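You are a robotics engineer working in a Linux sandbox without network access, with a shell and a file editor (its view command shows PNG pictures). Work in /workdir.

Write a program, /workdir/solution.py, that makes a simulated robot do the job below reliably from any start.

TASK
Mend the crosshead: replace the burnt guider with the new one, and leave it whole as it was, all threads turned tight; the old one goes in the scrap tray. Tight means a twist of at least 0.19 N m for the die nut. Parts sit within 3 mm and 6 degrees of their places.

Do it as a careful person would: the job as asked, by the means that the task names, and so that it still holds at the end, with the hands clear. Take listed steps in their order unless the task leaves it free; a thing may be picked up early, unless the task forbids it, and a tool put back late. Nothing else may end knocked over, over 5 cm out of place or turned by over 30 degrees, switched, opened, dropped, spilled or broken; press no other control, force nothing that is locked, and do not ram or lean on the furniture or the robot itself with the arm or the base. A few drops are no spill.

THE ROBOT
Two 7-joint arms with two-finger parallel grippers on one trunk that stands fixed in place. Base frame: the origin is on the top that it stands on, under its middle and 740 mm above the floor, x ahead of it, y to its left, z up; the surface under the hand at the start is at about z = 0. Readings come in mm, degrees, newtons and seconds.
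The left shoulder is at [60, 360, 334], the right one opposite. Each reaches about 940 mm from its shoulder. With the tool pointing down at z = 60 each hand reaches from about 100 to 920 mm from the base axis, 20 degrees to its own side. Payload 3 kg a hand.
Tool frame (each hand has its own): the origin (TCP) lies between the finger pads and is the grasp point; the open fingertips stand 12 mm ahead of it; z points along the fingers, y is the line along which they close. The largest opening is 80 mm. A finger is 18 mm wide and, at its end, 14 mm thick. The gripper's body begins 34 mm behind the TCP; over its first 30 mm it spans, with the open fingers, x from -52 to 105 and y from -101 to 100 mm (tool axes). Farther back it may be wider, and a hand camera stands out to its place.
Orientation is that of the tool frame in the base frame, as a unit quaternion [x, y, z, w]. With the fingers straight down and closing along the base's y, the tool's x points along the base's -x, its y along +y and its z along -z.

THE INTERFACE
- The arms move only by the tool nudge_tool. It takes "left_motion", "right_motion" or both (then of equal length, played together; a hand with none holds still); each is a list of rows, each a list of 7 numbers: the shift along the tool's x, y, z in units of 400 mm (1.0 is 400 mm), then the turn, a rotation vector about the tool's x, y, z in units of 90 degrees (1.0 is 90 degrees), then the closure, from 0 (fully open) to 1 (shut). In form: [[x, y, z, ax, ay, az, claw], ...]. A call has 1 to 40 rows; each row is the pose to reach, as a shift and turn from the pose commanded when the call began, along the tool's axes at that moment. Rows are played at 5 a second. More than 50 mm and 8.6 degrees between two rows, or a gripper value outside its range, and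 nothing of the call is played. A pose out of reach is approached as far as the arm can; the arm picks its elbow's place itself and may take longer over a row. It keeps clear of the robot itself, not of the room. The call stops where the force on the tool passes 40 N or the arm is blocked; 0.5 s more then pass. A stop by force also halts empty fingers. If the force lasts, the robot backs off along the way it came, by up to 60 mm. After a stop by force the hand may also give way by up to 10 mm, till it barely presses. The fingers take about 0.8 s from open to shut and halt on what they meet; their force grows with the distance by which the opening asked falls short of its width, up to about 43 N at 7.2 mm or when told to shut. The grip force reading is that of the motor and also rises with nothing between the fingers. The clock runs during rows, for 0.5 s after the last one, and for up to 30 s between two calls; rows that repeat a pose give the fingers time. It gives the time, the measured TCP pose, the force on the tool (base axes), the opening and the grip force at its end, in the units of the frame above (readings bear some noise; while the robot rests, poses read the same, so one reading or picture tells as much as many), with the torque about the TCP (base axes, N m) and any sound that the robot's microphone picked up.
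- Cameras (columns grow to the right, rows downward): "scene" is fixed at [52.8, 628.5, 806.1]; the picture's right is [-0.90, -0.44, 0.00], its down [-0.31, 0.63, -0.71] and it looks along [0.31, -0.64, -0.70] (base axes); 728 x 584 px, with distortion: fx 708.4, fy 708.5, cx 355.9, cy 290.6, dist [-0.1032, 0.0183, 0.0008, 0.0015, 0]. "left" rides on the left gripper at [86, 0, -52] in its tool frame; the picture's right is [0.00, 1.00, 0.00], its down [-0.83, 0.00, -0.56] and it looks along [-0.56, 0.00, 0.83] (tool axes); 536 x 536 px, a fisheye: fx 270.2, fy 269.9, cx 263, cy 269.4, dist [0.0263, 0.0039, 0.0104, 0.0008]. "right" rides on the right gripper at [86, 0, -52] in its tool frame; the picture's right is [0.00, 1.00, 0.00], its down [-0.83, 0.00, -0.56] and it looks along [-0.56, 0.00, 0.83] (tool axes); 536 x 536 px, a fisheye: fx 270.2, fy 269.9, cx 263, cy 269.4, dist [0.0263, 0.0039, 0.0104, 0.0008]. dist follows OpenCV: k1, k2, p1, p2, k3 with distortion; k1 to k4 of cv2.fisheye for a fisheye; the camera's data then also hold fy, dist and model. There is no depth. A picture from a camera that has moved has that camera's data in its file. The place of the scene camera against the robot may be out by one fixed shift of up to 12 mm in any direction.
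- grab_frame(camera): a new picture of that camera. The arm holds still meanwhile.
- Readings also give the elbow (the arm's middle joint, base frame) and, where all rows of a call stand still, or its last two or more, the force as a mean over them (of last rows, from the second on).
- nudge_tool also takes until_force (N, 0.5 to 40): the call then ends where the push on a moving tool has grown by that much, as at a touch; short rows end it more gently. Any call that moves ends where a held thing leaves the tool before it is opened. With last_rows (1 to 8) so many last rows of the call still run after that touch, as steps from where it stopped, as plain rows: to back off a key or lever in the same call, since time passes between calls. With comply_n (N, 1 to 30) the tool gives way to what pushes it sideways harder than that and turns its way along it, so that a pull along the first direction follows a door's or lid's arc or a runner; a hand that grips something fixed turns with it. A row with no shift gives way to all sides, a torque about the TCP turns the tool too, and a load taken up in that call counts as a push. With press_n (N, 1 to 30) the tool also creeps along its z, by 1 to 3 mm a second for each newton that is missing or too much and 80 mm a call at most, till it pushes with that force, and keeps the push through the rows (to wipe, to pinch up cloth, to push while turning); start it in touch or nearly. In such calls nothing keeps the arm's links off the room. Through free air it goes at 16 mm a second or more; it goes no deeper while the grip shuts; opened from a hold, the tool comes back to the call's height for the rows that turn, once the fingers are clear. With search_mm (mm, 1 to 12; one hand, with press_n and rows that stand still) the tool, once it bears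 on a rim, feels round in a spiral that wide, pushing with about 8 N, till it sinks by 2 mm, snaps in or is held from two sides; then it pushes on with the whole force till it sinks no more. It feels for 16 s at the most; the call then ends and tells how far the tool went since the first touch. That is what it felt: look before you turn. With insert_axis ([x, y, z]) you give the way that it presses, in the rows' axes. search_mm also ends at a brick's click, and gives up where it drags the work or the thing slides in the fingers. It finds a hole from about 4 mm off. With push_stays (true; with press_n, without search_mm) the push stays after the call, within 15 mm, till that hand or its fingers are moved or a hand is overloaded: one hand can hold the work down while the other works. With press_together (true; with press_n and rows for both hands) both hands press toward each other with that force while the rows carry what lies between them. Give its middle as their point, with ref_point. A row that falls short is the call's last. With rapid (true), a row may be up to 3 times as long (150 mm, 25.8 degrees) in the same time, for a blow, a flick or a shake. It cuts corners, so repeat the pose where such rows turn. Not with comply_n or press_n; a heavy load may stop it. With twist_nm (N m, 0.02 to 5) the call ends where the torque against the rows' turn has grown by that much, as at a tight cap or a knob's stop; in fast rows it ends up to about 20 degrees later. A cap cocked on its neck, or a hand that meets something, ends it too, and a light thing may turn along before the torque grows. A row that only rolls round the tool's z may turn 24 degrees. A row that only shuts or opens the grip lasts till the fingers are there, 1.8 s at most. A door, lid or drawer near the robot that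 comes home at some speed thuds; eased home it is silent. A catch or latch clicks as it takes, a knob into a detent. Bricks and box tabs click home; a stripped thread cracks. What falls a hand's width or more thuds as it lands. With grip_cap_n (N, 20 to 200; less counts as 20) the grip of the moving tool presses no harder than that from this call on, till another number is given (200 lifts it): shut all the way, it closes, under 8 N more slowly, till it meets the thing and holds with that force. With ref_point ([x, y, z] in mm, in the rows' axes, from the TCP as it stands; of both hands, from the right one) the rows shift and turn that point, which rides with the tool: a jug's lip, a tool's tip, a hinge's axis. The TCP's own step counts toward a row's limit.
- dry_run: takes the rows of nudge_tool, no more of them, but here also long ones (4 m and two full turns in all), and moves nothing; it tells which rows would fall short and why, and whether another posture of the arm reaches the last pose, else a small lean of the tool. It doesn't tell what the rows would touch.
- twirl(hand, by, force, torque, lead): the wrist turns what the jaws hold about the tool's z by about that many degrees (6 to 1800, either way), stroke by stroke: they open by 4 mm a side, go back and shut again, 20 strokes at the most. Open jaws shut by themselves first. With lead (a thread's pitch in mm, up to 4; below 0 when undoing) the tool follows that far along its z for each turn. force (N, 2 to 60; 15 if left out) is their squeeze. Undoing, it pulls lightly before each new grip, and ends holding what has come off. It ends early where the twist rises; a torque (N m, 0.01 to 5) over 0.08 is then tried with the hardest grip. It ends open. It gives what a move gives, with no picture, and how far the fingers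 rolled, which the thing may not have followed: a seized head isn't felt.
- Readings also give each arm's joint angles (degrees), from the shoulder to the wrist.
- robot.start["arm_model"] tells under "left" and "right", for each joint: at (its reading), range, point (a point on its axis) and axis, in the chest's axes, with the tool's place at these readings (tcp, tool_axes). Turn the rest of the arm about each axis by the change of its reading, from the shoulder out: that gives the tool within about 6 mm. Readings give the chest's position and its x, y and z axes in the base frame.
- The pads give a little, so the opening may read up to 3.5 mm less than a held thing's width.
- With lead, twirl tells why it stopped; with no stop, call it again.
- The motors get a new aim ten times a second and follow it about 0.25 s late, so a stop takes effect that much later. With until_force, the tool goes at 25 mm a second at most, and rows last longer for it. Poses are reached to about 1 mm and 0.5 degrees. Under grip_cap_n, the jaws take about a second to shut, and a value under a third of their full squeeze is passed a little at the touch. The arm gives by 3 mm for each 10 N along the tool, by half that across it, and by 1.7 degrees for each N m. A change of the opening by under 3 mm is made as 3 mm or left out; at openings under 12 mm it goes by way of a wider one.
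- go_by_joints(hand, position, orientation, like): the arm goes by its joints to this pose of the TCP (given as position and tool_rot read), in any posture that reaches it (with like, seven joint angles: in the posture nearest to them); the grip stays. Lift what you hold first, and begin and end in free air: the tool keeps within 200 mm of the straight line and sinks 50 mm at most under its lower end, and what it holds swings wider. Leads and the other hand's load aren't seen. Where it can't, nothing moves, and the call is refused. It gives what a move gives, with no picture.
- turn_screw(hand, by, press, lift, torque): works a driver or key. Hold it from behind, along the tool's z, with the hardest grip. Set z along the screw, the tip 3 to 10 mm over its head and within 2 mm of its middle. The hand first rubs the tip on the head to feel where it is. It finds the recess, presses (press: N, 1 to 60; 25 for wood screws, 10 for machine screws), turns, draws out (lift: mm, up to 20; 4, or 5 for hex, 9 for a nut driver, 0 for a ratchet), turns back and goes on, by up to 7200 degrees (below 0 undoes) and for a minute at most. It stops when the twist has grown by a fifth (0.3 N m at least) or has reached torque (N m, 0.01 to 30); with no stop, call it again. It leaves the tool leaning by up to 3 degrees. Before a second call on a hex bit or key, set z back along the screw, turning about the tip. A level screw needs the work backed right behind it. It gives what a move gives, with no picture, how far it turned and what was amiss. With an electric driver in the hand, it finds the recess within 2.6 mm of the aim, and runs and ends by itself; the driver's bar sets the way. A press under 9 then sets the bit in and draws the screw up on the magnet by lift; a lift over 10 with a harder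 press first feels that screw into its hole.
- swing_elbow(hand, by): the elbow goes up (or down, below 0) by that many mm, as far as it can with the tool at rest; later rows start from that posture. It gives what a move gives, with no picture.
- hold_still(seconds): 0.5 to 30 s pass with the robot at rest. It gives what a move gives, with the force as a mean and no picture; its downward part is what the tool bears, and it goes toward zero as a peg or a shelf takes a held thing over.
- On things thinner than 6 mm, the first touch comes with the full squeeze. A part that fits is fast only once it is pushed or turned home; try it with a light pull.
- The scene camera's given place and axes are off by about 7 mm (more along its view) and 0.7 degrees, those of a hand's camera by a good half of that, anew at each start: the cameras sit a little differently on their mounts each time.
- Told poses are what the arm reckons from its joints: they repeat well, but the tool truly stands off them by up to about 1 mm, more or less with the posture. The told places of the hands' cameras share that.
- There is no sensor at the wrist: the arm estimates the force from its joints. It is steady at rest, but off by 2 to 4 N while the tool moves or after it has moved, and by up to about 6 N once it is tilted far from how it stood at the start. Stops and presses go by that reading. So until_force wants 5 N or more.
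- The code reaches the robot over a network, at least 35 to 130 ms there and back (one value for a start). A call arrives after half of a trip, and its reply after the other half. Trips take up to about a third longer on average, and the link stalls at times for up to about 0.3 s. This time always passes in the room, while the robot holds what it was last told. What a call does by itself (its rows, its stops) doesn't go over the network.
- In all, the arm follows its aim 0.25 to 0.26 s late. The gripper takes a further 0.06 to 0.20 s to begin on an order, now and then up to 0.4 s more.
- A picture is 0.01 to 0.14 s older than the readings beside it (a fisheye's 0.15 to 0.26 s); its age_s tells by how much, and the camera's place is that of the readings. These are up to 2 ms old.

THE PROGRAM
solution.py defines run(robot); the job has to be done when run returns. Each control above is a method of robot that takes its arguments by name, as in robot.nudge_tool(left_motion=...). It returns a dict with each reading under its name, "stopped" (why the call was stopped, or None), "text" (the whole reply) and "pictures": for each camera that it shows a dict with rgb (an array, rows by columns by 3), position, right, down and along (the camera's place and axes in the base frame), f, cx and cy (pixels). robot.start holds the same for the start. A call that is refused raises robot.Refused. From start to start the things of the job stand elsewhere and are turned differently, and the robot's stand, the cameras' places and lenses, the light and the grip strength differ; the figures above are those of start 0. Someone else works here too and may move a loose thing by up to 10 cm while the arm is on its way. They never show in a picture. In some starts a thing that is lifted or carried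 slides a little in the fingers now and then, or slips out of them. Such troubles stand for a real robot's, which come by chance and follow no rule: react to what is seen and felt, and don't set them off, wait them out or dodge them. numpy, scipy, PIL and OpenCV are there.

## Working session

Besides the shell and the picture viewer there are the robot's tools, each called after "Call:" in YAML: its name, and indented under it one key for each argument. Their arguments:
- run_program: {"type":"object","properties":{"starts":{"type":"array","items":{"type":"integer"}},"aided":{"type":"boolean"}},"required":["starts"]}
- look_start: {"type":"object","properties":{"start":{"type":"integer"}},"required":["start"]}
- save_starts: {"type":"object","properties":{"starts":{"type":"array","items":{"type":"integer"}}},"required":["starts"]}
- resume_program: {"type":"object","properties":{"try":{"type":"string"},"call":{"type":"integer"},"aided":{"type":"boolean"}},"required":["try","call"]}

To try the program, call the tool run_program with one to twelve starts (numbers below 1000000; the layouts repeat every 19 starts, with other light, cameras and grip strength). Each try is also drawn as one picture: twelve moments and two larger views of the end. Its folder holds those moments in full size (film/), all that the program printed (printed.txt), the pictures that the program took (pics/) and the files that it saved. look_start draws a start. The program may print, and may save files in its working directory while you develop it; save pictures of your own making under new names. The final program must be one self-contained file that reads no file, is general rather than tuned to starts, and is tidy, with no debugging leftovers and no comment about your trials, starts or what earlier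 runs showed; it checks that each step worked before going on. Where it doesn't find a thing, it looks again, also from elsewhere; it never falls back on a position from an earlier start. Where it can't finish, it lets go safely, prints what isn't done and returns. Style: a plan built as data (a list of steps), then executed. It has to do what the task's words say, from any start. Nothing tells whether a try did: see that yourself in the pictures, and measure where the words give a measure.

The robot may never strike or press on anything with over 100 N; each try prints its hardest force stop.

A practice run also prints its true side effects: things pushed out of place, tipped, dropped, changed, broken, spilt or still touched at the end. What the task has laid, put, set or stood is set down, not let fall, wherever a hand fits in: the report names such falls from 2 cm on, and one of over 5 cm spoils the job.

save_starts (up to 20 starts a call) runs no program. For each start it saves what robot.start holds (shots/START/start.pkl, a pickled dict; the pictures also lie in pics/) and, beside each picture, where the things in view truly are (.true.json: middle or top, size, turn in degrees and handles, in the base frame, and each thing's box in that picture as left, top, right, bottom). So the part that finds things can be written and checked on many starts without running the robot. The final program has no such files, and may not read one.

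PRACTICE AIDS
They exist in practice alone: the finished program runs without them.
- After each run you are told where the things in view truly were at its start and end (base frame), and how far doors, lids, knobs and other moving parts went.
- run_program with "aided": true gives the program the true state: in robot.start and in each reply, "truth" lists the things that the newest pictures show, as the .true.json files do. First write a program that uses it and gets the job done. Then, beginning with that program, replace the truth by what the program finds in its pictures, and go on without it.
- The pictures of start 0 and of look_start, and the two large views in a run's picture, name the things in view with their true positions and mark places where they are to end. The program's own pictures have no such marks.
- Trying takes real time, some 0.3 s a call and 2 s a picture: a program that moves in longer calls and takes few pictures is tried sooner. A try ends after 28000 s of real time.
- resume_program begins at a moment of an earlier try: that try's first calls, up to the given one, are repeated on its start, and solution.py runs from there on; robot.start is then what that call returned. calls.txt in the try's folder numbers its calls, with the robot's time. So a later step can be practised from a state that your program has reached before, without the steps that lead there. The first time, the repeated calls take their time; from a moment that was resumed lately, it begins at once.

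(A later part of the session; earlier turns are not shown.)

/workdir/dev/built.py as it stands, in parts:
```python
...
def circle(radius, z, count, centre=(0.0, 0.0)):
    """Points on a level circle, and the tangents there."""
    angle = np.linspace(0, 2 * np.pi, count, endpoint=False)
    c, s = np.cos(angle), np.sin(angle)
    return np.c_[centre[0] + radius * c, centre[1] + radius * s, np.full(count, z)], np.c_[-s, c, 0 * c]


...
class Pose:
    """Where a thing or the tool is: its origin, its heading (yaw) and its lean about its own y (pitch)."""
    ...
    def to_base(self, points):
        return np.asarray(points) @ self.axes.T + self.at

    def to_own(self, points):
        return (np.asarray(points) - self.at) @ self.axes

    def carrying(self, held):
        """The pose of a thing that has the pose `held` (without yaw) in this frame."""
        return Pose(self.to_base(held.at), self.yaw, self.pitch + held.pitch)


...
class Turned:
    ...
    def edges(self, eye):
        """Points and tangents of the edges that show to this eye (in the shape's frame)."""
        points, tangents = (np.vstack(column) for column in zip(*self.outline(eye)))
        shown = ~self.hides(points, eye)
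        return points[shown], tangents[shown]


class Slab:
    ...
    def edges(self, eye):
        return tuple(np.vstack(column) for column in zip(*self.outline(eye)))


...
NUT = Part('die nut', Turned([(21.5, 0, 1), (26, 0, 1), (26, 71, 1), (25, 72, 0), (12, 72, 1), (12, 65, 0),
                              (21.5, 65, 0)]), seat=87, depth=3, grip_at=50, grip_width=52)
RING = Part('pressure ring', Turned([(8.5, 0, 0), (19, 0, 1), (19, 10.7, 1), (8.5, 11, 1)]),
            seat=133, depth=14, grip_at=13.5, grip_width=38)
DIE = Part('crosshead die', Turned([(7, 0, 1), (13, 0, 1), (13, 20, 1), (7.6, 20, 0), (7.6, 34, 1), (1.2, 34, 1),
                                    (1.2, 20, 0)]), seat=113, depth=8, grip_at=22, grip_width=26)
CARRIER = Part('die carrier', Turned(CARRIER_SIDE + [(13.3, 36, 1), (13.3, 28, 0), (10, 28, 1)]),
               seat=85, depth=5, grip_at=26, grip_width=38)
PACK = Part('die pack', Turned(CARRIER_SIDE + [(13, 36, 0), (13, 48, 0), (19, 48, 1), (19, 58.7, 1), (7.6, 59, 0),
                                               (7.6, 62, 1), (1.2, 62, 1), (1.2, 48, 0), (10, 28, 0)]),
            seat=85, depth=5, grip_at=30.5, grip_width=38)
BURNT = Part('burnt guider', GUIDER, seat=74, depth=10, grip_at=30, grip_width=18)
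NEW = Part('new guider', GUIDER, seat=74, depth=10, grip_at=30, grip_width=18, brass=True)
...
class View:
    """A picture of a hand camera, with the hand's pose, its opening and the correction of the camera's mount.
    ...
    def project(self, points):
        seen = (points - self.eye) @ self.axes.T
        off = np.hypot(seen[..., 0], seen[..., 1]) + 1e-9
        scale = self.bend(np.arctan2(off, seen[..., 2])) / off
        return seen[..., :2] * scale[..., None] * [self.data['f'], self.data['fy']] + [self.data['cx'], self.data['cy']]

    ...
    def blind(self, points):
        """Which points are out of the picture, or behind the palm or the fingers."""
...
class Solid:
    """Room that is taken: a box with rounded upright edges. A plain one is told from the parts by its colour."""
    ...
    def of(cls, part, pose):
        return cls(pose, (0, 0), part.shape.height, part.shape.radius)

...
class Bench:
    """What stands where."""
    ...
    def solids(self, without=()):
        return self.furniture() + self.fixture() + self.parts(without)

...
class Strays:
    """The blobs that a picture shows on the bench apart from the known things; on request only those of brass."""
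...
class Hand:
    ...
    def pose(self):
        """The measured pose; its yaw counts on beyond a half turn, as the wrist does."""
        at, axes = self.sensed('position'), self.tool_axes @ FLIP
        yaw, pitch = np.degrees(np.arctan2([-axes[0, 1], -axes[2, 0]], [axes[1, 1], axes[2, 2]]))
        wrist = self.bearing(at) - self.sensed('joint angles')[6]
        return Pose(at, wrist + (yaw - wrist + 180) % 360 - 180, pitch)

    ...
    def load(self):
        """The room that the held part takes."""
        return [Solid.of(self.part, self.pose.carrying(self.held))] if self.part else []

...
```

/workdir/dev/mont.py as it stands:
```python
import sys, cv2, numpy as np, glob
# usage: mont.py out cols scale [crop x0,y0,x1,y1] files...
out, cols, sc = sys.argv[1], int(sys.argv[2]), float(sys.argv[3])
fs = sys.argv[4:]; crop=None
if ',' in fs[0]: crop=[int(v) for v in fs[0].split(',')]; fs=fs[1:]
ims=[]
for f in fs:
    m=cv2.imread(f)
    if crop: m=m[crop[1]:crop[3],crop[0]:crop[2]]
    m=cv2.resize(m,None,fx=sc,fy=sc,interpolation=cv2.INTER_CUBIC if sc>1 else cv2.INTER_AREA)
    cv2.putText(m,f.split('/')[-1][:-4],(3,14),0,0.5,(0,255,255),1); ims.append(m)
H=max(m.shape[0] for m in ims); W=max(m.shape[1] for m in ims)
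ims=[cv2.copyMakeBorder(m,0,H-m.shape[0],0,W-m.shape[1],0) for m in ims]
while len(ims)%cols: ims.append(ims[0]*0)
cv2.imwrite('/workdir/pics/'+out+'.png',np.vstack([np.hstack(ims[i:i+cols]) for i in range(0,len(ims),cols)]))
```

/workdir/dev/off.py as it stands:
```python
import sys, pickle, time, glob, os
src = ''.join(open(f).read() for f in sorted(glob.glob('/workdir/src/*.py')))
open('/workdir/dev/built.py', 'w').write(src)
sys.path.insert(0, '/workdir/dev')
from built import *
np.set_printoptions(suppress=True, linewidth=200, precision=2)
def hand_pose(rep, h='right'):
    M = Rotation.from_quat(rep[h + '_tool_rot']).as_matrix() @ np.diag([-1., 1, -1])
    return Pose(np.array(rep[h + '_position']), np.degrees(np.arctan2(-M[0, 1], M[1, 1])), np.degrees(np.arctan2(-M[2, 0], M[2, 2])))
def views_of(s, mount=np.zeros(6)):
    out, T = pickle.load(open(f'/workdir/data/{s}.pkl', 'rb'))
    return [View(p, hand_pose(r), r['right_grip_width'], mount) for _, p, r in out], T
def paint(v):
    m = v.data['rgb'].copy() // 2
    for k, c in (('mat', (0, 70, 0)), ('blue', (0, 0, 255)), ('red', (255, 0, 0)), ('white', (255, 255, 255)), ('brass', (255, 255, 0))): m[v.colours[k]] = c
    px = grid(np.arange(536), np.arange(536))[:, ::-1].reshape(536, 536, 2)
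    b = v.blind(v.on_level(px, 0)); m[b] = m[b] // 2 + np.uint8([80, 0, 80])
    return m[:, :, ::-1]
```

View /workdir/pics/m.png

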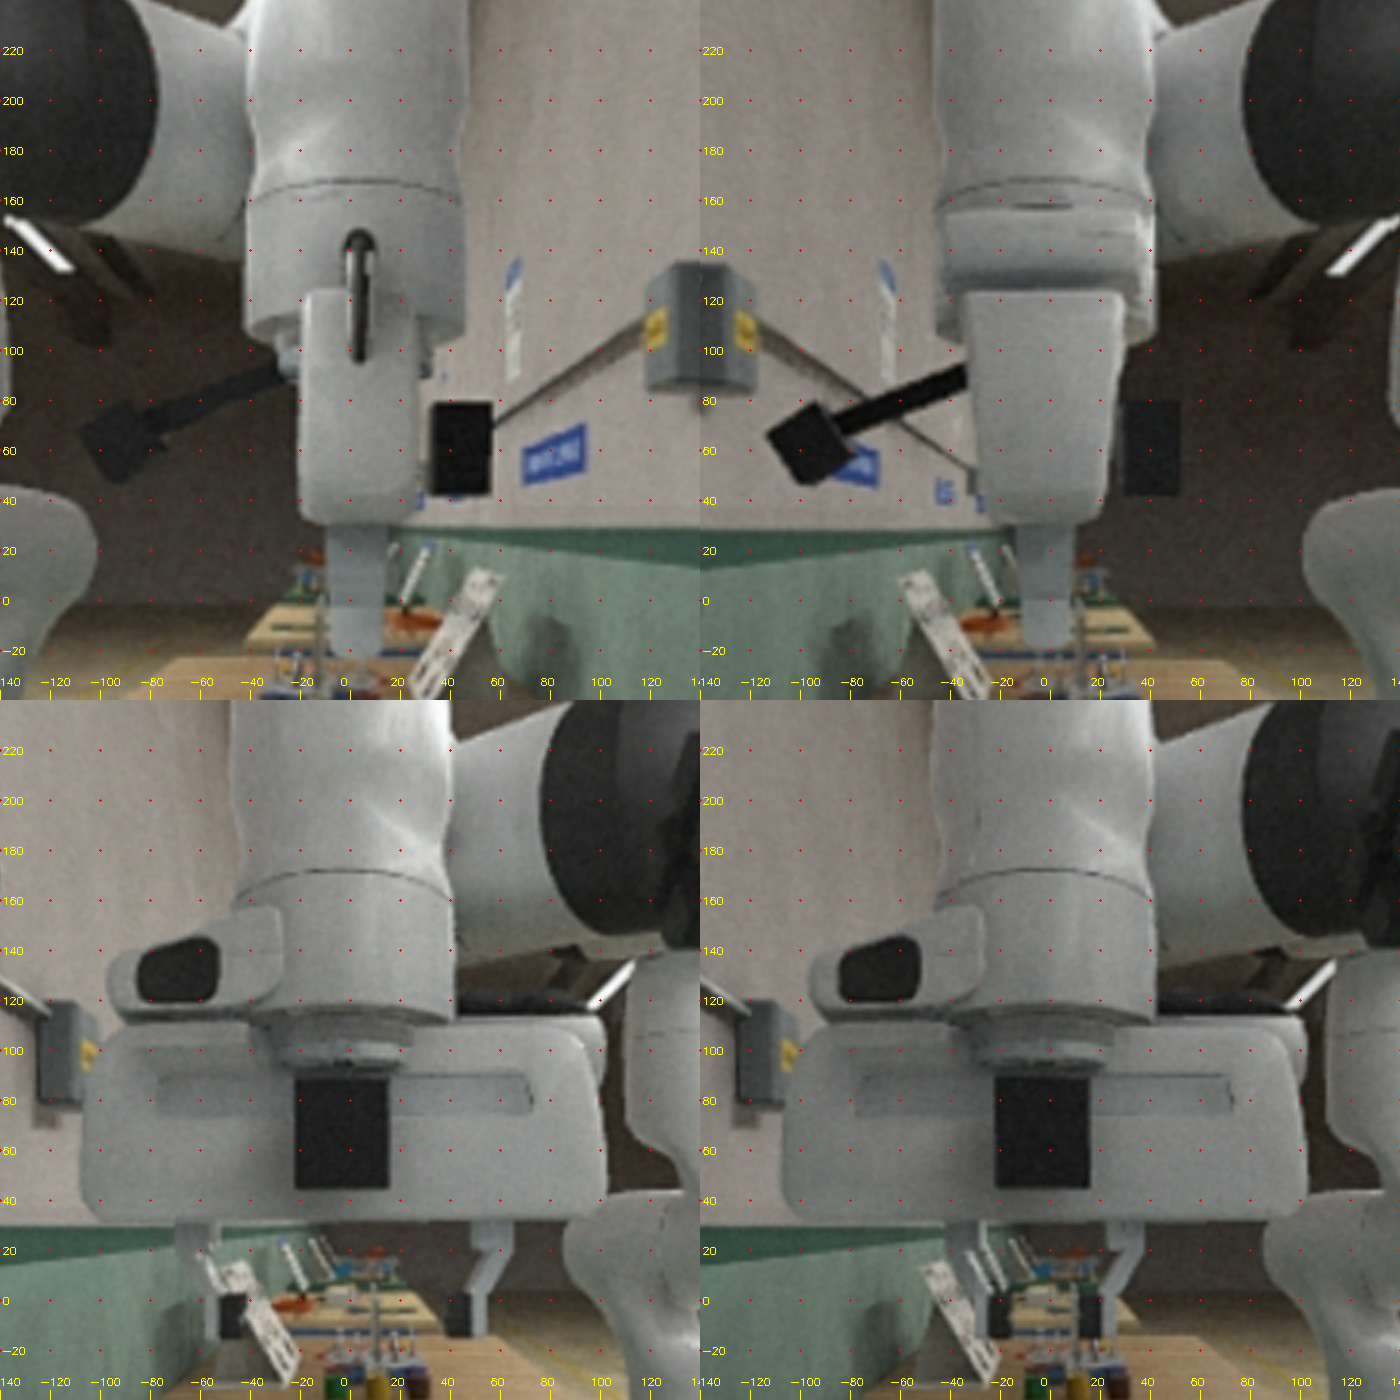

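```bash
cd /workdir && sed -n '/step 8/,$p' runs/013_start48/log.txt | cut -c1-170 | head -30; grep -E "find_part  new|choose_grasp  new" runs/013_start50/log.txt | cut -c1-170| head -8; sed -n '/step 6/,$p' runs/013_start54/log.txt | cut -c1-170 | head -12;  grep -E "find_part  new" runs/013_start54/log.txt; sed -n '/step 6/,$p' runs/013_start49/log.txt | cut -c1-200; python dev/mont.py m 3 0.8 runs/013_start50/pics/$(ls runs/013_start50/pics | grep right.png | sed -n 15p) runs/013_start48/pics/$(ls runs/013_start48/pics | grep right.png | sed -n 21p) runs/013_start49/pics/$(ls runs/013_start49/pics | grep right.png | sed -n 16p)
```

```text
==== step 8 put on the die nut (after call 120, t 197.1)
>> take  die nut
    choose_grasp  die nut P([160.2  99.8   0. ] y30 p0.0) -> G(P([160.2  99.8  50. ] y30 p0.0) o80 held P([  0.   0. -50.] y0 p0.0))
  #122 r t201.6 n16  p[160.1, 99.4, 98.3] y30 p0.1 F[-0.4, 0.4, 1.8] Mz0.05 w79.4 f0.1 q7 63.0  
  #123 picture 20
    find_part  die nut   -> None 0.00
>> search  die nut
  #124 r t205.2 n13  p[339.5, -119.9, 330.3] y-0 p14.8 F[-3.1, -0.5, -1.0] Mz-0.18 w79.4 f0.0 q7 26.2  
  #125 picture 21
  #126 r t207.7 n9  p[339.9, 170.6, 329.1] y-0 p15.1 F[0.3, 0.2, -0.9] Mz-0.02 w79.4 f0.0 q7 60.0  
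  #127 picture 22
    find_slab   red  -> P([ 416.3 -112.3    0. ] y-78 p0.0) 0.75
    find_slab   white  -> P([254.8 -46.2   0. ] y-90 p0.0) 0.78
    find_part  die nut   -> P([159.7  99.7   0. ] y0 p0.0) 0.84
    choose_grasp  die nut P([159.7  99.7   0. ] y0 p0.0) -> G(P([159.7  99.7  50. ] y30 p0.0) o80 held P([  0.   0. -50.] y0 p0.0))
  #129 r t213.9 n11  p[159.7, 98.6, 99.3] y30 p-0.1 F[-0.7, 0.0, -0.4] Mz0.08 w79.4 f0.0 q7 62.4  
      T die nut [159, 38, 36] y-65 t0
  #130 picture 23
    find_part  die nut   -> P([166.9  33.8  72. ] y-0 p180.0) 0.45
!! Stopped: the die nut cannot be gripped where it is. Not done: put on the die nut; tighten the die nut; withdraw.
!! cpu 18 calls 130 pics 23
    find_part  new guider   -> P([185.6 154.    0. ] y0 p0.0) 0.49
    choose_grasp  new guider P([185.6 154.    0. ] y0 p0.0) -> G(P([185.6 154.   30. ] y30 p-15.0) o46 held P([ -7.8   0.  -29. ] y0 p15.0))
    find_part  new guider   -> None 0.00
    find_part  new guider   -> P([186.5 153.8   0. ] y0 p0.0) 0.43
    choose_grasp  new guider P([186.5 153.8   0. ] y0 p0.0) -> G(P([186.5 153.8  30. ] y30 p-15.0) o46 held P([ -7.8   0.  -29. ] y0 p15.0))
    find_part  new guider   -> None 0.00
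    find_part  new guider   -> P([186.1 153.9   0. ] y0 p0.0) 0.49
    choose_grasp  new guider P([186.1 153.9   0. ] y0 p0.0) -> G(P([186.1 153.9  30. ] y30 p-15.0) o46 held P([ -7.8   0.  -29. ] y0 p15.0))
==== step 6 fit the new guider (after call 90, t 148.2)
>> take  new guider
  #91 dry: right hand would fall short: row 2, 3, 4, 5 (row 2: joint 4 at its end (1 is at the should
  #92 dry: right hand would fall short: row 2, 3, 4, 5 (row 2: joint 4 at its end (1 is at the should
!! Stopped: the new guider cannot be gripped where it is. Not done: fit the new guider; fit the carrier with the die and the ring; put on the die nut; tighten the die nut
!! cpu 12 calls 92 pics 13
    find_part  new guider   -> P([  97.  -185.2    0. ] y0 p0.0) 0.68
==== step 6 fit the new guider (after call 90, t 150.7)
>> take  new guider
    choose_grasp  new guider P([360.3  12.5   9. ] y270 p90.0) -> G(P([360.2 -19.5  16.2] y90 p-25.0) o46 held P([ 26.  -0. -20.] y0 p-65.0))
  #92 r t154.6 n12  p[360.1, -19.5, 100.9] y90 p-25.1 F[0.5, -0.4, 0.1] Mz0.15 w45.8 f0.0 q7 -100.8  
  #93 picture 14
    find_part  new guider   -> P([359.8  13.6   9. ] y270 p90.0) 0.83
  #94 r t155.9 n2  p[360.1, -18.4, 101.1] y90 p-25.0 F[0.5, -0.1, -0.4] Mz0.12 w45.8 f0.1 q7 -100.8  
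  #95 r t160.1 n4 {'until_force': 8} p[359.1, -18.4, 16.3] y91 p-25.0 F[1.3, 0.3, 1.8] Mz0.21 w45.8 f0.1 q7 -106.0  
  #96 r t161.7 n1 {'grip_cap_n': 200} p[359.0, -18.5, 16.3] y91 p-25.0 F[1.4, 0.4, 2.1] Mz0.2 w16.6 f44.2 q7 -106.0  
  #97 r t163.3 n5  p[359.5, -18.5, 102.0] y91 p-25.0 F[0.3, -0.4, -0.7] Mz0.03 w16.6 f43.9 q7 -98.3  
      T new guider [359, -11, 94] y0 t90
    placing  [305.2  99.7  74. ] -> P([305.2 106.9 106. ] y90 p65.0)
  #99 r t167.6 n18  p[305.7, 106.9, 136.3] y90 p64.7 F[-5.6, 4.6, 2.1] Mz0.33 w16.6 f43.6 q7 -7.3  
      T new guider [305, 99, 128] y-33 t0
  #100 picture 15
       fit sight_load Fit([ 0.4 -0.  -0.8  0.1] m0.93)
    sight_load   -> None
       fit sight_head Fit([0.2 0.6] m0.91)
    sight_head   -> P([305.4 100.3   0. ] y0 p0.0)
  #101 r t168.7 n2  p[305.9, 108.0, 131.1] y90 p65.1 F[-5.3, 4.3, 1.2] Mz0.17 w16.6 f44.4 q7 -7.5  
      T new guider [306, 100, 123] y-32 t0
  #102 r t170.5 n2 {'until_force': 7} p[305.3, 107.8, 106.4] y90 p64.7 F[-2.8, 4.0, 4.7] Mz0.22 w16.6 f44.5 q7 -6.9  
      T new guider [305, 100, 99] y-32 t0
  #103 r t171.9 n1  p[304.8, 108.2, 104.9] y90 p64.7 F[-2.9, 5.1, 1.1] Mz0.23 w31.7 f0.0 q7 -6.8  
  #104 r t173.2 n4  p[304.8, 108.3, 170.5] y90 p64.7 F[-4.5, 4.6, 0.8] Mz0.08 w31.7 f0.1 q7 -8.5  
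  #105 picture 16
       fit sight_head Fit([0.4 0.6] m0.86)
    sight_head   -> P([305.5 100.3   0. ] y0 p0.0)
       fit height_on_head Fit([-0.   0.3  3.9] m0.79)
       fit height_on_head Fit([-0.   0.3  3.9] m0.78)
       fit height_on_head Fit([-0.1  0.3  4. ] m0.79)
    height_on_head  new guider  -> 3.88
!! Stopped: the new guider does not sit in its place. Not done: fit the new guider; fit the carrier with the die and the ring; put on the die nut; tighten the die nut; withdraw.
!! cpu 12 calls 105 pics 16
```

View /workdir/pics/m.png

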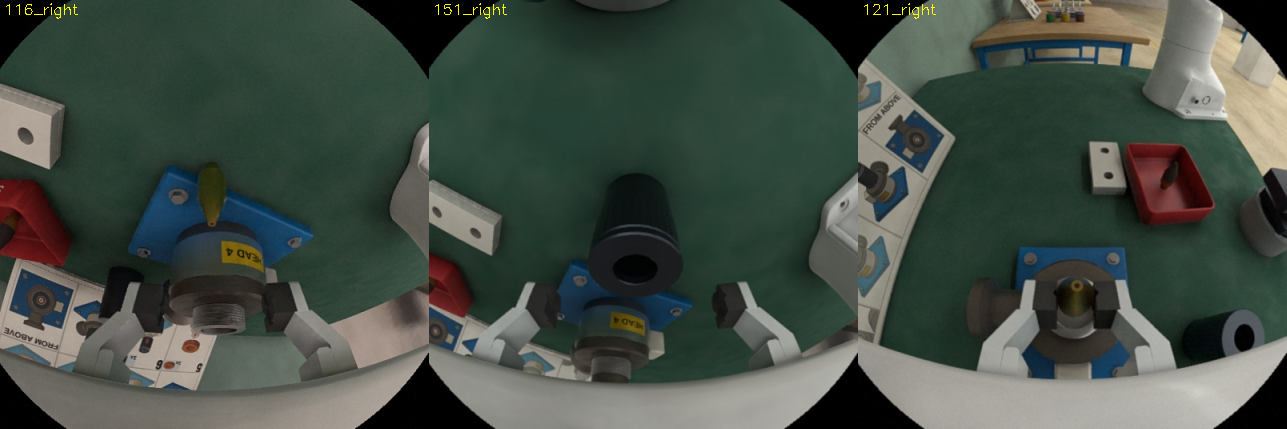

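```bash
cd /workdir && cat >> dev/off.py <<'EOF'
NAMES = {p.name: p for p in (NUT, RING, DIE, CARRIER, PACK, BURNT, NEW)}
def load_view(run, n):
    d = pickle.load(open(f'/workdir/runs/{run}/view{n:02d}.pkl', 'rb')); s = d['state']
    U = lambda p: p and Pose(*p); b = Bench()
    b.head, b.tray, b.holder, b.leaflet = (U(s[k]) for k in ('head', 'tray', 'holder', 'leaflet'))
    b.fitted = [NAMES[n] for n in s['fitted']]; b.loose = {NAMES[n]: U(p) for n, p in s['loose'].items()}; b.nut_tight = s['tight']
    v = View(d['pic'], Pose(*d['hand']), d['opening'], d['mount'])
    v.load = [Solid.of(NAMES[s['part']], v.hand.carrying(U(s['held'])))] if s['part'] else []
    v.part, v.held = NAMES.get(s['part']), U(s['held'])
    return v, b, d['truth']
def draw(v, shape, pose, im=None, c=(0,255,255)):
    im = v.data['rgb'][:, :, ::-1].copy() if im is None else im
    k = im.shape[0] / 536
    P, _ = shape.edges(pose.to_own(v.eye)); P = pose.to_base(P); P = P[~v.blind(P)]
    for u in v.project(P): cv2.circle(im, tuple(np.round(((u + .5) * k - .5) * 4).astype(int)), 3, c, -1, cv2.LINE_AA, 2)
    return im
EOF
cat > dev/t8.py <<'EOF'
from off import *
ims = []
for run, n, part in (('013_start48', 20, NUT), ('013_start48', 23, NUT), ('013_start50', 14, NEW), ('013_start44', 20, NUT), ('013_start55', 17, PACK), ('013_start55', 13, BURNT)):
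    v, b, T = load_view(run, n)
    st = Strays(v, b.solids(without=[part]), part.brass)
    im = v.data['rgb'][:, :, ::-1].copy(); im[~st.bare] = (im[~st.bare] // 2) + np.uint8([100, 100, 0]); im[st.labels > 0] = (255, 0, 255)
    ims.append(im[:440, 40:500])
cv2.imwrite('/workdir/pics/m.png', np.vstack([np.hstack(ims[:3]), np.hstack(ims[3:])]))
EOF
cd dev && python t8.py
```

```text
(no output)
```

View /workdir/pics/m.png

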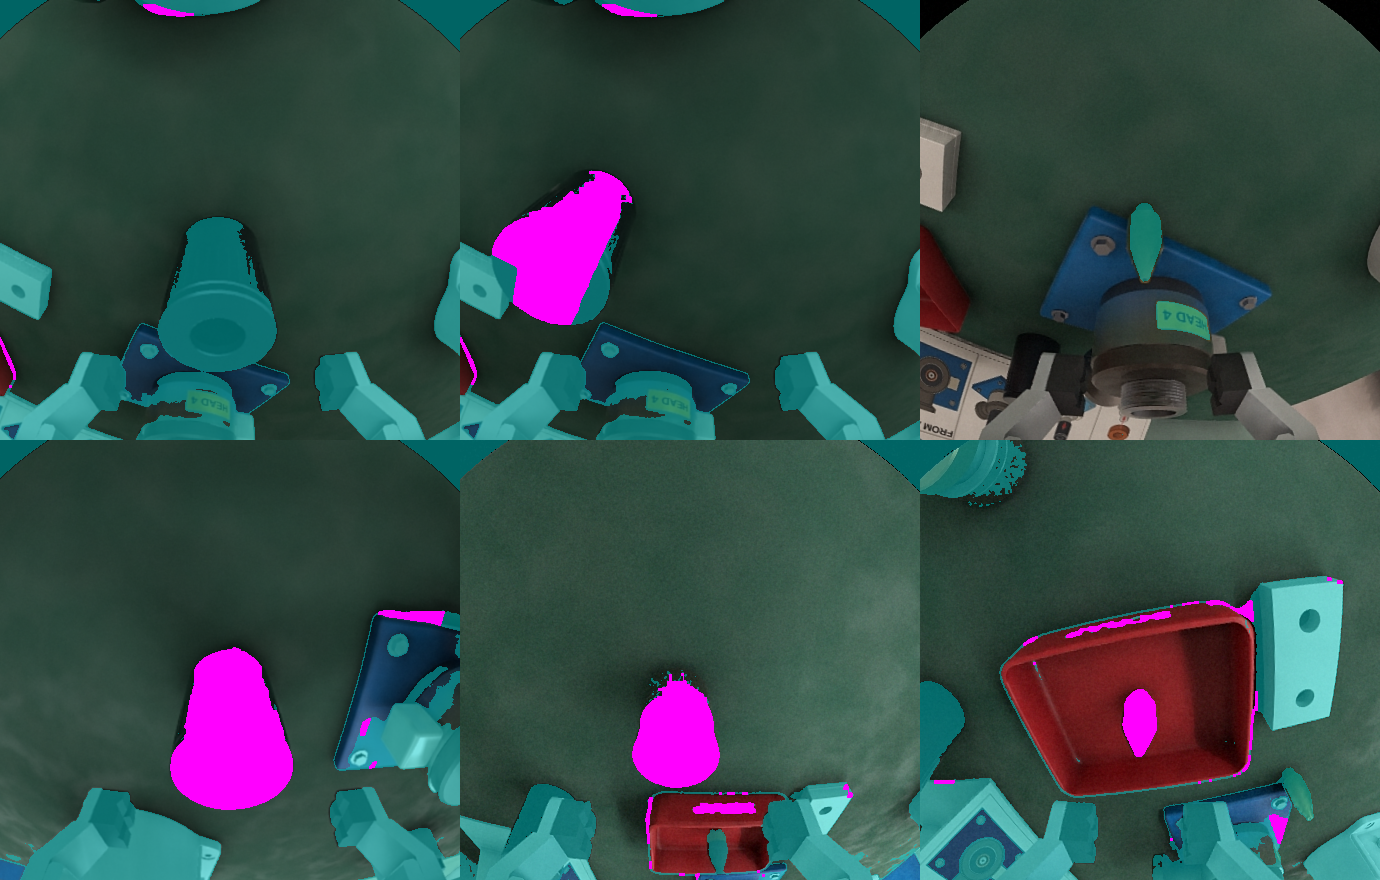

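```bash
cd /workdir && ls && wc -l src/* dev/* && cat src/a_shapes.py src/b_vision.py
```

```text
data
dev
pics
runs
shots
solution.py
src
start0
   208 src/a_shapes.py
   182 src/b_vision.py
   194 src/c_bench.py
   151 src/d_hand.py
   484 src/e_job.py
    12 dev/build.py
  1219 dev/built.py
     1 dev/cal5.npy
    21 dev/cam.py
   103 dev/debug.py
    15 dev/e1.py
     8 dev/e10.py
    14 dev/e2.py
    29 dev/e3.py
    43 dev/e4.py
    30 dev/e5.py
    23 dev/e6.py
    41 dev/e7.py
    27 dev/e8.py
    18 dev/e9.py
    26 dev/g2.py
    32 dev/g3.py
    24 dev/g4.py
    59 dev/geo.py
    15 dev/mont.py
     2 dev/mounts.pkl
    34 dev/off.py
    12 dev/t1.py
     6 dev/t2.py
    22 dev/t3.py
    24 dev/t4.py
    27 dev/t5.py
    17 dev/t6.py
    15 dev/t7.py
     8 dev/t8.py
    63 dev/xlib.py
  3209 total
"""Mend the crosshead: take it apart, swap the burnt guider for the new one, and build it up again.

The hand camera is calibrated on the crosshead itself. Every part is a turned shape whose outline is
fitted to the pictures: on the bench, in the fingers and on its seat. A height map of the bench keeps
the hand clear of everything. Lengths are in mm, angles in degrees, forces in N.
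"""
from dataclasses import dataclass, replace

import cv2
import numpy as np
from scipy.spatial.transform import Rotation

UP = np.array([0.0, 0.0, 1.0])


class Trouble(Exception):
    """A step went wrong in a way that another attempt may put right."""


class Dropped(Trouble):
    """The held part has left the fingers."""


class GiveUp(Exception):
    """The job cannot be finished."""


def turn(axis, degrees):
    """Rotation matrix about one of the axes 'x', 'y', 'z'."""
    c, s = np.cos(np.radians(degrees)), np.sin(np.radians(degrees))
    return np.array({'x': [[1, 0, 0], [0, c, -s], [0, s, c]],
                     'y': [[c, 0, s], [0, 1, 0], [-s, 0, c]],
                     'z': [[c, -s, 0], [s, c, 0], [0, 0, 1]]}[axis])


def grid(*axes):
    """All combinations of the given coordinates, one point a row."""
    return np.stack(np.meshgrid(*axes, indexing='ij'), -1).reshape(-1, len(axes)).astype(float)


def circle(radius, z, count, centre=(0.0, 0.0)):
    """Points on a level circle, and the tangents there."""
    angle = np.linspace(0, 2 * np.pi, count, endpoint=False)
    c, s = np.cos(angle), np.sin(angle)
    return np.c_[centre[0] + radius * c, centre[1] + radius * s, np.full(count, z)], np.c_[-s, c, 0 * c]


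def line(start, end, spacing):
    """Points along a straight edge, and the tangents there."""
    start, span = np.array(start, float), np.subtract(end, start)
    count = max(1, int(np.linalg.norm(span) / spacing))
    share = (np.arange(count) + 0.5) / count
    return start + share[:, None] * span, np.tile(span / np.linalg.norm(span), (count, 1))


@dataclass(frozen=True, eq=False)
class Pose:
    """Where a thing or the tool is: its origin, its heading (yaw) and its lean about its own y (pitch)."""
    at: np.ndarray
    yaw: float = 0.0
    pitch: float = 0.0

    @property
    def axes(self):
        return turn('z', self.yaw) @ turn('y', self.pitch)

    @property
    def axis(self):
        return self.axes[:, 2]

    def shifted(self, by):
        return replace(self, at=self.at + by)

    def moved(self, x, y, z=0.0):
        """Shifted along its own axes."""
        return replace(self, at=self.to_base([x, y, z]))

    def to_base(self, points):
        return np.asarray(points) @ self.axes.T + self.at

    def to_own(self, points):
        return (np.asarray(points) - self.at) @ self.axes

    def carrying(self, held):
        """The pose of a thing that has the pose `held` (without yaw) in this frame."""
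        return Pose(self.to_base(held.at), self.yaw, self.pitch + held.pitch)


# ---------------------------------------------------------------------------------------------- shapes

class Turned:
    """A turned shape, given by its section: corners (radius, height), marked 1 where a rim shows."""
    CELL = 0.25

    def __init__(self, section):
        section = np.array(section, float)
        self.corners = section[:, :2]
        self.rims = self.corners[section[:, 2] > 0]
        self.radius, self.height = self.corners.max(0)
        self.flat_top = bool(self.corners[self.corners[:, 1] > self.height - 1, 0].max() > 7)
        solid = np.zeros((int(self.height / self.CELL) + 8, int(self.radius / self.CELL) + 8), np.uint8)
        cv2.fillPoly(solid, [np.round(self.corners / self.CELL + [0, 4]).astype(np.int32)], 1)
        self.solid = cv2.erode(solid, np.ones((5, 5), np.uint8)) > 0
        self.hull = np.vstack([circle(r, z, 16)[0] for r, z in self.corners if r > 0])

    def contains(self, points):
        row = np.clip(points[..., 2] / self.CELL + 4.5, 0, self.solid.shape[0] - 1).astype(int)
        column = np.minimum(np.hypot(points[..., 0], points[..., 1]) / self.CELL + 0.5, self.solid.shape[1] - 1)
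        return self.solid[row, column.astype(int)]

    def hides(self, points, eye):
        """Which of the points (in the shape's frame) the shape covers for this eye."""
        sight = eye - points
        sight /= np.linalg.norm(sight, axis=1)[:, None]
        along = ((UP * self.height / 2 - points) * sight).sum(1)
        span = np.hypot(self.radius, self.height / 2)
        steps = np.maximum(along[:, None] + np.arange(-span, span, 1.5), 0)
        return self.contains(points[:, None] + steps[..., None] * sight[:, None]).any(1)

    def outline(self, eye):
        """Rims and side contours, covered or not."""
        pieces = [circle(r, z, int(np.clip(2.5 * r, 10, 56))) for r, z in self.rims]
        distance, bearing = np.hypot(eye[0], eye[1]) + 1e-6, np.arctan2(eye[1], eye[0])
        for (r0, z0), (r1, z1) in zip(self.corners, self.corners[1:]):
            grazing = (r0 + (r1 - r0) / (z1 - z0) * (eye[2] - z0)) / distance if z1 - z0 > 3 else 1
            if abs(grazing) < 1:
                for side in (bearing - np.arccos(grazing), bearing + np.arccos(grazing)):
                    out = np.array([np.cos(side), np.sin(side), 0])
                    pieces.append(line(r0 * out + z0 * UP, r1 * out + z1 * UP, 2.0))
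        return pieces

    def edges(self, eye):
        """Points and tangents of the edges that show to this eye (in the shape's frame)."""
        points, tangents = (np.vstack(column) for column in zip(*self.outline(eye)))
        shown = ~self.hides(points, eye)
        return points[shown], tangents[shown]


class Slab:
    """A box seen from above: the lower edges of the sides that face the eye, and the upper edges of the others."""

    def __init__(self, length, width, top, upper_only=False):
        self.half, self.top, self.upper_only = np.array([length, width]) / 2, top, upper_only

    def outline(self, eye):
        pieces = []
        for across, side in ((0, -1), (0, 1), (1, -1), (1, 1)):
            ends = np.zeros((2, 3))
            ends[:, across] = side * self.half[across]
            ends[:, 1 - across] = np.array([-1, 1]) * (self.half[1 - across] - 8)
            ends[:, 2] = 0 if side * eye[across] > self.half[across] and not self.upper_only else self.top
            pieces.append(line(*ends, 5.0))
        return pieces

    def edges(self, eye):
        return tuple(np.vstack(column) for column in zip(*self.outline(eye)))


class Mounted(Turned):
    """The crosshead's turned body together with the bolted plate that it stands on."""

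    def outline(self, eye):
        return super().outline(eye) + PLATE.outline(eye) + [circle(7.3, 13.6, 16, bolt) for bolt in BOLTS]


@dataclass(frozen=True)
class Part:
    """A part of the crosshead. Heights count from its foot, `seat` from the bench."""
    name: str
    shape: Turned
    seat: float         # where its foot is when it has been fitted
    depth: float        # how far it sinks from the rim that can stop it to its seat
    grip_at: float      # where the TCP holds it
    grip_width: float
    brass: bool = False


GUIDER = Turned([(0, 0, 0), (5.8, 0, 1), (5.8, 10, 0), (8.2, 10, 1), (9, 11.5, 0), (9, 30, 0), (2.4, 50, 1),
                 (0, 50, 0)])
CARRIER_SIDE = [(10, 0, 1), (13.7, 0, 1), (13.7, 5, 0), (19, 5, 1), (19, 35.5, 1)]
BODY_SIDE = [(0, 12, 0), (42, 12, 0), (42, 70, 0), (40, 72, 0), (21, 72, 0)]

NUT = Part('die nut', Turned([(21.5, 0, 1), (26, 0, 1), (26, 71, 1), (25, 72, 0), (12, 72, 1), (12, 65, 0),
                              (21.5, 65, 0)]), seat=87, depth=3, grip_at=50, grip_width=52)
RING = Part('pressure ring', Turned([(8.5, 0, 0), (19, 0, 1), (19, 10.7, 1), (8.5, 11, 1)]),
            seat=133, depth=14, grip_at=13.5, grip_width=38)
DIE = Part('crosshead die', Turned([(7, 0, 1), (13, 0, 1), (13, 20, 1), (7.6, 20, 0), (7.6, 34, 1), (1.2, 34, 1),
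                                    (1.2, 20, 0)]), seat=113, depth=8, grip_at=22, grip_width=26)
CARRIER = Part('die carrier', Turned(CARRIER_SIDE + [(13.3, 36, 1), (13.3, 28, 0), (10, 28, 1)]),
               seat=85, depth=5, grip_at=26, grip_width=38)
PACK = Part('die pack', Turned(CARRIER_SIDE + [(13, 36, 0), (13, 48, 0), (19, 48, 1), (19, 58.7, 1), (7.6, 59, 0),
                                               (7.6, 62, 1), (1.2, 62, 1), (1.2, 48, 0), (10, 28, 0)]),
            seat=85, depth=5, grip_at=30.5, grip_width=38)
BURNT = Part('burnt guider', GUIDER, seat=74, depth=10, grip_at=30, grip_width=18)
NEW = Part('new guider', GUIDER, seat=74, depth=10, grip_at=30, grip_width=18, brass=True)

NUT_TIGHT = 79.0
WHOLE_HEAD = Mounted(BODY_SIDE + [(21, 79, 0), (26, 79, 0), (26, 150, 1), (25, 151, 0), (12, 151, 1), (12, 144, 0),
                                  (7.6, 144, 0), (7.6, 147, 1), (1.2, 147, 1), (0, 147, 0)])
BARE_HEAD = Mounted(BODY_SIDE + [(21, 90, 1), (14.2, 90, 1), (14.2, 84, 0), (6.1, 84, 1), (6.1, 74, 0), (0, 74, 0)])

PLATE = Slab(119.4, 149.6, 11.5)
BOLTS = grid((-45, 45), (-60, 60))
TRAY, TRAY_FLOOR = Slab(120, 100, 35), 4
HOLDER = Slab(84, 44, 20, upper_only=True)
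LEAFLET_DEPTH, LEAFLET_WIDTH, LEAFLET_HEIGHT, LEAFLET_LEAN = 150, 420, 265, 34
ROBOT_FEET = [((30, 360), 115), ((30, -360), 115), ((-10, 0), 55)]
WORK_MIDDLE, WORK_EXTENT = (350, 0), (330, 520)


# -------------------------------------------------------------------------------------------- pictures

class View:
    """A picture of a hand camera, with the hand's pose, its opening and the correction of the camera's mount.

    A hand's pose has x pointing away from the camera and z up along the gripper, against the fingers.
    """

    def __init__(self, picture, hand, opening, mount):
        self.data, self.hand, self.opening = picture, hand, opening
        self.image = cv2.GaussianBlur(picture['rgb'].astype(np.float32), (0, 0), 0.7)
        red, green, blue = np.log(self.image + 12).transpose(2, 0, 1)
        self.tones = cv2.merge([0.3 * np.sqrt(self.image.mean(2) + 8), 2 * (red - green), 2 * (blue - green)])
        self.size = np.array(self.image.shape[1::-1])
        self.remount(mount)
        self.colours = self.sort_colours()

    def remount(self, mount):
        """Shift (mount[:3]) and turn (mount[3:]) the camera from its told place, along its own axes."""
        told = np.array([self.data['right'], self.data['down'], self.data['along']], float)
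        self.eye = np.array(self.data['position'], float) + mount[:3] @ told
        self.axes = Rotation.from_rotvec(mount[3:], degrees=True).as_matrix() @ told

    def bend(self, angle):
        return angle * np.polyval([*self.data['dist'][3::-1], 1], angle ** 2)

    def project(self, points):
        seen = (points - self.eye) @ self.axes.T
        off = np.hypot(seen[..., 0], seen[..., 1]) + 1e-9
        scale = self.bend(np.arctan2(off, seen[..., 2])) / off
        return seen[..., :2] * scale[..., None] * [self.data['f'], self.data['fy']] + [self.data['cx'], self.data['cy']]

    def on_level(self, pixels, z):
        """Where the pixels' rays meet the level z; very far off for rays that do not point down."""
        flat = (np.asarray(pixels, float) - [self.data['cx'], self.data['cy']]) / [self.data['f'], self.data['fy']]
        bent = np.linalg.norm(flat, axis=-1, keepdims=True) + 1e-9
        table = np.linspace(0, 1.5, 300)
        angle = np.interp(bent, self.bend(table), table)
        rays = np.concatenate([flat / bent * np.sin(angle), np.cos(angle)], -1) @ self.axes
        return self.eye + rays * (self.eye[2] - z) / np.maximum(-rays[..., 2:], 1e-3)

    def blind(self, points):
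        """Which points are out of the picture, or behind the palm or the fingers."""
        pixels = self.project(points)
        out = (pixels < 4).any(-1) | (pixels > self.size - 5).any(-1)
        out |= np.linalg.norm(pixels - self.size / 2, axis=-1) > 0.56 * self.size[0]
        eye, own = self.hand.to_own(self.eye), self.hand.to_own(points)
        for x in (-30, -11, 0, 11):
            beyond = own[..., 0] > x
            share = (x - eye[0]) / np.where(beyond, own[..., 0] - eye[0], 1)
            side, height = (eye[i] + share * (own[..., i] - eye[i]) for i in (1, 2))
            out |= beyond & (height > 35)
            if x > -30:
                inner = self.opening / 2 - 1.5
                out |= beyond & (height > -14) & (abs(side) > inner) & (abs(side) < inner + 23 + 0.35 * height)
        return out

    def sort_colours(self):
        """Masks of the colours that matter, all judged against the green mat of this picture."""
        logs = np.log(self.image + 8)
        red, green, blue = logs.transpose(2, 0, 1)
        greenish = (green > red + 0.2) & (green > blue + 0.03) & (green < blue + 0.55) & (green > 3.3)
        greenish[int(0.8 * self.size[1]):] = False
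        logs = logs - np.median(logs[greenish] if greenish.sum() > 500 else logs.reshape(-1, 3), axis=0)
        light, redder, bluer = logs.mean(2), logs[..., 0] - logs[..., 1], logs[..., 2] - logs[..., 1]
        foreign = np.hypot(np.hypot(redder / 0.24, bluer / 0.2), np.maximum(abs(light + 0.1) - 0.5, 0) / 0.25)
        return {'mat': foreign < 1,
                'blue': (bluer > 0.35) & (bluer - redder > 0.45),
                'red': (redder > 1.05) & (bluer > -0.1),
                'white': (light > 0.55) & (redder > 0.25) & (redder < 0.95) & (bluer > -0.1) & (bluer < 0.5),
                'brass': bluer < -0.28}

    def read(self, layer, points):
        """A mask's values where the points appear."""
        pixels = np.clip(np.round(self.project(points)).astype(int), 0, self.size - 1)
        return layer[pixels[..., 1], pixels[..., 0]]

    def edges_near(self, points, tangents, reach):
        """For each model edge point: the normal in the picture, the edge found along it, and its contrast."""
        pixels = self.project(points)
        along = self.project(points + 0.1 * tangents) - pixels
        along /= np.linalg.norm(along, axis=1)[:, None] + 1e-12
        normals = along[:, ::-1] * [-1, 1]
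        offsets = np.arange(-reach - 1, reach + 1.01, 0.25)
        profile = 0
        for aside in (-1.2, 0, 1.2):
            at = (pixels + aside * along)[:, None] + offsets[:, None] * normals[:, None]
            profile = profile + cv2.remap(self.tones, at.astype(np.float32), None, cv2.INTER_CUBIC) / 3
        slope = np.linalg.norm(profile[:, 6:] - profile[:, :-6], axis=2)
        contrast = slope[:, 1:-1]
        offsets = offsets[4:-4]
        peak = (slope[:, 1:-1] >= slope[:, :-2]) & (slope[:, 1:-1] >= slope[:, 2:])
        best = np.argmax(peak * np.sqrt(contrast) * np.exp(-0.5 * (offsets / reach) ** 2), axis=1)
        rows = np.arange(len(best))
        return normals, pixels + offsets[best, None] * normals, (contrast * peak)[rows, best]


@dataclass
class Fit:
    """The outcome of fitting a shape: the numbers found, the pose that they give, and how well it matches."""
    values: np.ndarray
    pose: Pose
    match: float


def fit_shape(views, shape, place, spread, hidden=None, reaches=(6, 4, 2.5, 1.5), start=None, mount=None):
    """Move a shape till its edges lie on those of the pictures.

    place(values) gives the shape's pose, spread tells how far from zero each value is expected, and
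    hidden(view, points) which points other things cover. With a mount, the last six values correct it.
    """
    spread = np.array(spread, float)
    values = np.zeros(len(spread)) if start is None else np.array(start, float)

    def pose_for(values):
        for view in views if mount is not None else ():
            view.remount(mount + values[-6:])
        return place(values)

    def misses(values):
        pose = pose_for(values)
        return np.concatenate([((view.project(pose.to_base(points)) - pixels) * normals).sum(1)
                               for view, points, normals, pixels, _ in found])

    for reach in reaches:
        pose, found = pose_for(values), []
        for view in views:
            points, tangents = shape.edges(pose.to_own(view.eye))
            placed = pose.to_base(points)
            shown = ~(view.blind(placed) | (hidden(view, placed) if hidden else False))
            if shown.any():
                found.append((view, points[shown], *view.edges_near(placed[shown], tangents[shown] @ pose.axes.T, reach)))
        if sum(len(entry[1]) for entry in found) < 12:
            return Fit(values, pose, 0.0)
        trust = np.minimum(np.concatenate([entry[4] for entry in found]) / 0.25, 1)
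        miss = misses(values)
        slopes = np.stack([(misses(values + 0.01 * unit) - miss) / 0.01 for unit in np.eye(len(values))], 1)
        step = np.zeros(len(values))
        for _ in range(6):
            weight = trust ** 2 / (1 + ((miss + slopes @ step) / (0.3 * reach)) ** 2)
            weighted = slopes.T * weight
            step = -np.linalg.solve(weighted @ slopes + np.diag(spread ** -2), weighted @ miss + values / spread ** 2)
        values = values + step
    match = np.mean(trust * np.exp(-0.5 * (misses(values) / 0.8) ** 2))
    return Fit(values, pose_for(values), float(match))


def find_patch(views, colour, level, size, around=(350, 0), extent=(400, 520), hole=0, edge_only=False):
    """The level rectangle that best shows this colour within and none of it around: its pose and a score up to 1.

    With edge_only it is the strip along the near side (-x) of something larger, with mat before and beside it.
    """
    cell = 3.0
    xs, ys = (centre + np.arange(-half, half + cell, cell) for centre, half in zip(around, extent))
    points = grid(xs, ys, [level]).reshape(len(xs), len(ys), 3)
    inside, outside, count = (np.zeros(points.shape[:2], np.float32) for _ in range(3))
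    for view in views:
        seen = ~view.blind(points)
        count += seen
        inside += seen * view.read(view.colours[colour], points)
        outside += seen * (view.read(view.colours['mat'], points) if edge_only else
                           ~view.read(view.colours[colour], points))
    inside, outside = inside / np.maximum(count, 1), outside / np.maximum(count, 1)
    radius = int((np.hypot(*size) / 2 + 30) / cell)
    near = grid(*[np.arange(-radius, radius + 1) * cell] * 2, [0]).reshape(2 * radius + 1, -1, 3)
    best = (-1, None)
    for yaw in np.arange(-90, 90, 2 if edge_only else 4):
        own = near @ turn('z', yaw)
        beyond = np.maximum(abs(own[..., 0]) - size[0] / 2, abs(own[..., 1]) - size[1] / 2)
        within = (beyond < 0) & (np.hypot(own[..., 0], own[..., 1]) >= hole)
        rim = (beyond > 0) & (beyond < 15)
        if edge_only:
            rim = (beyond > 0) & (beyond < 25) & (own[..., 0] < size[0] / 2)
        score = 1
        for layer, zone in ((inside, within), (outside, rim)):
            score = score * cv2.filter2D(layer, -1, zone.astype(np.float32) / zone.sum(), borderType=cv2.BORDER_CONSTANT)
        if score.max() > best[0]:
            i, j = np.unravel_index(score.argmax(), score.shape)
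            best = (float(score.max()), Pose(np.array([xs[i], ys[j], 0.0]), float(yaw)))
    return best[1], best[0]
```

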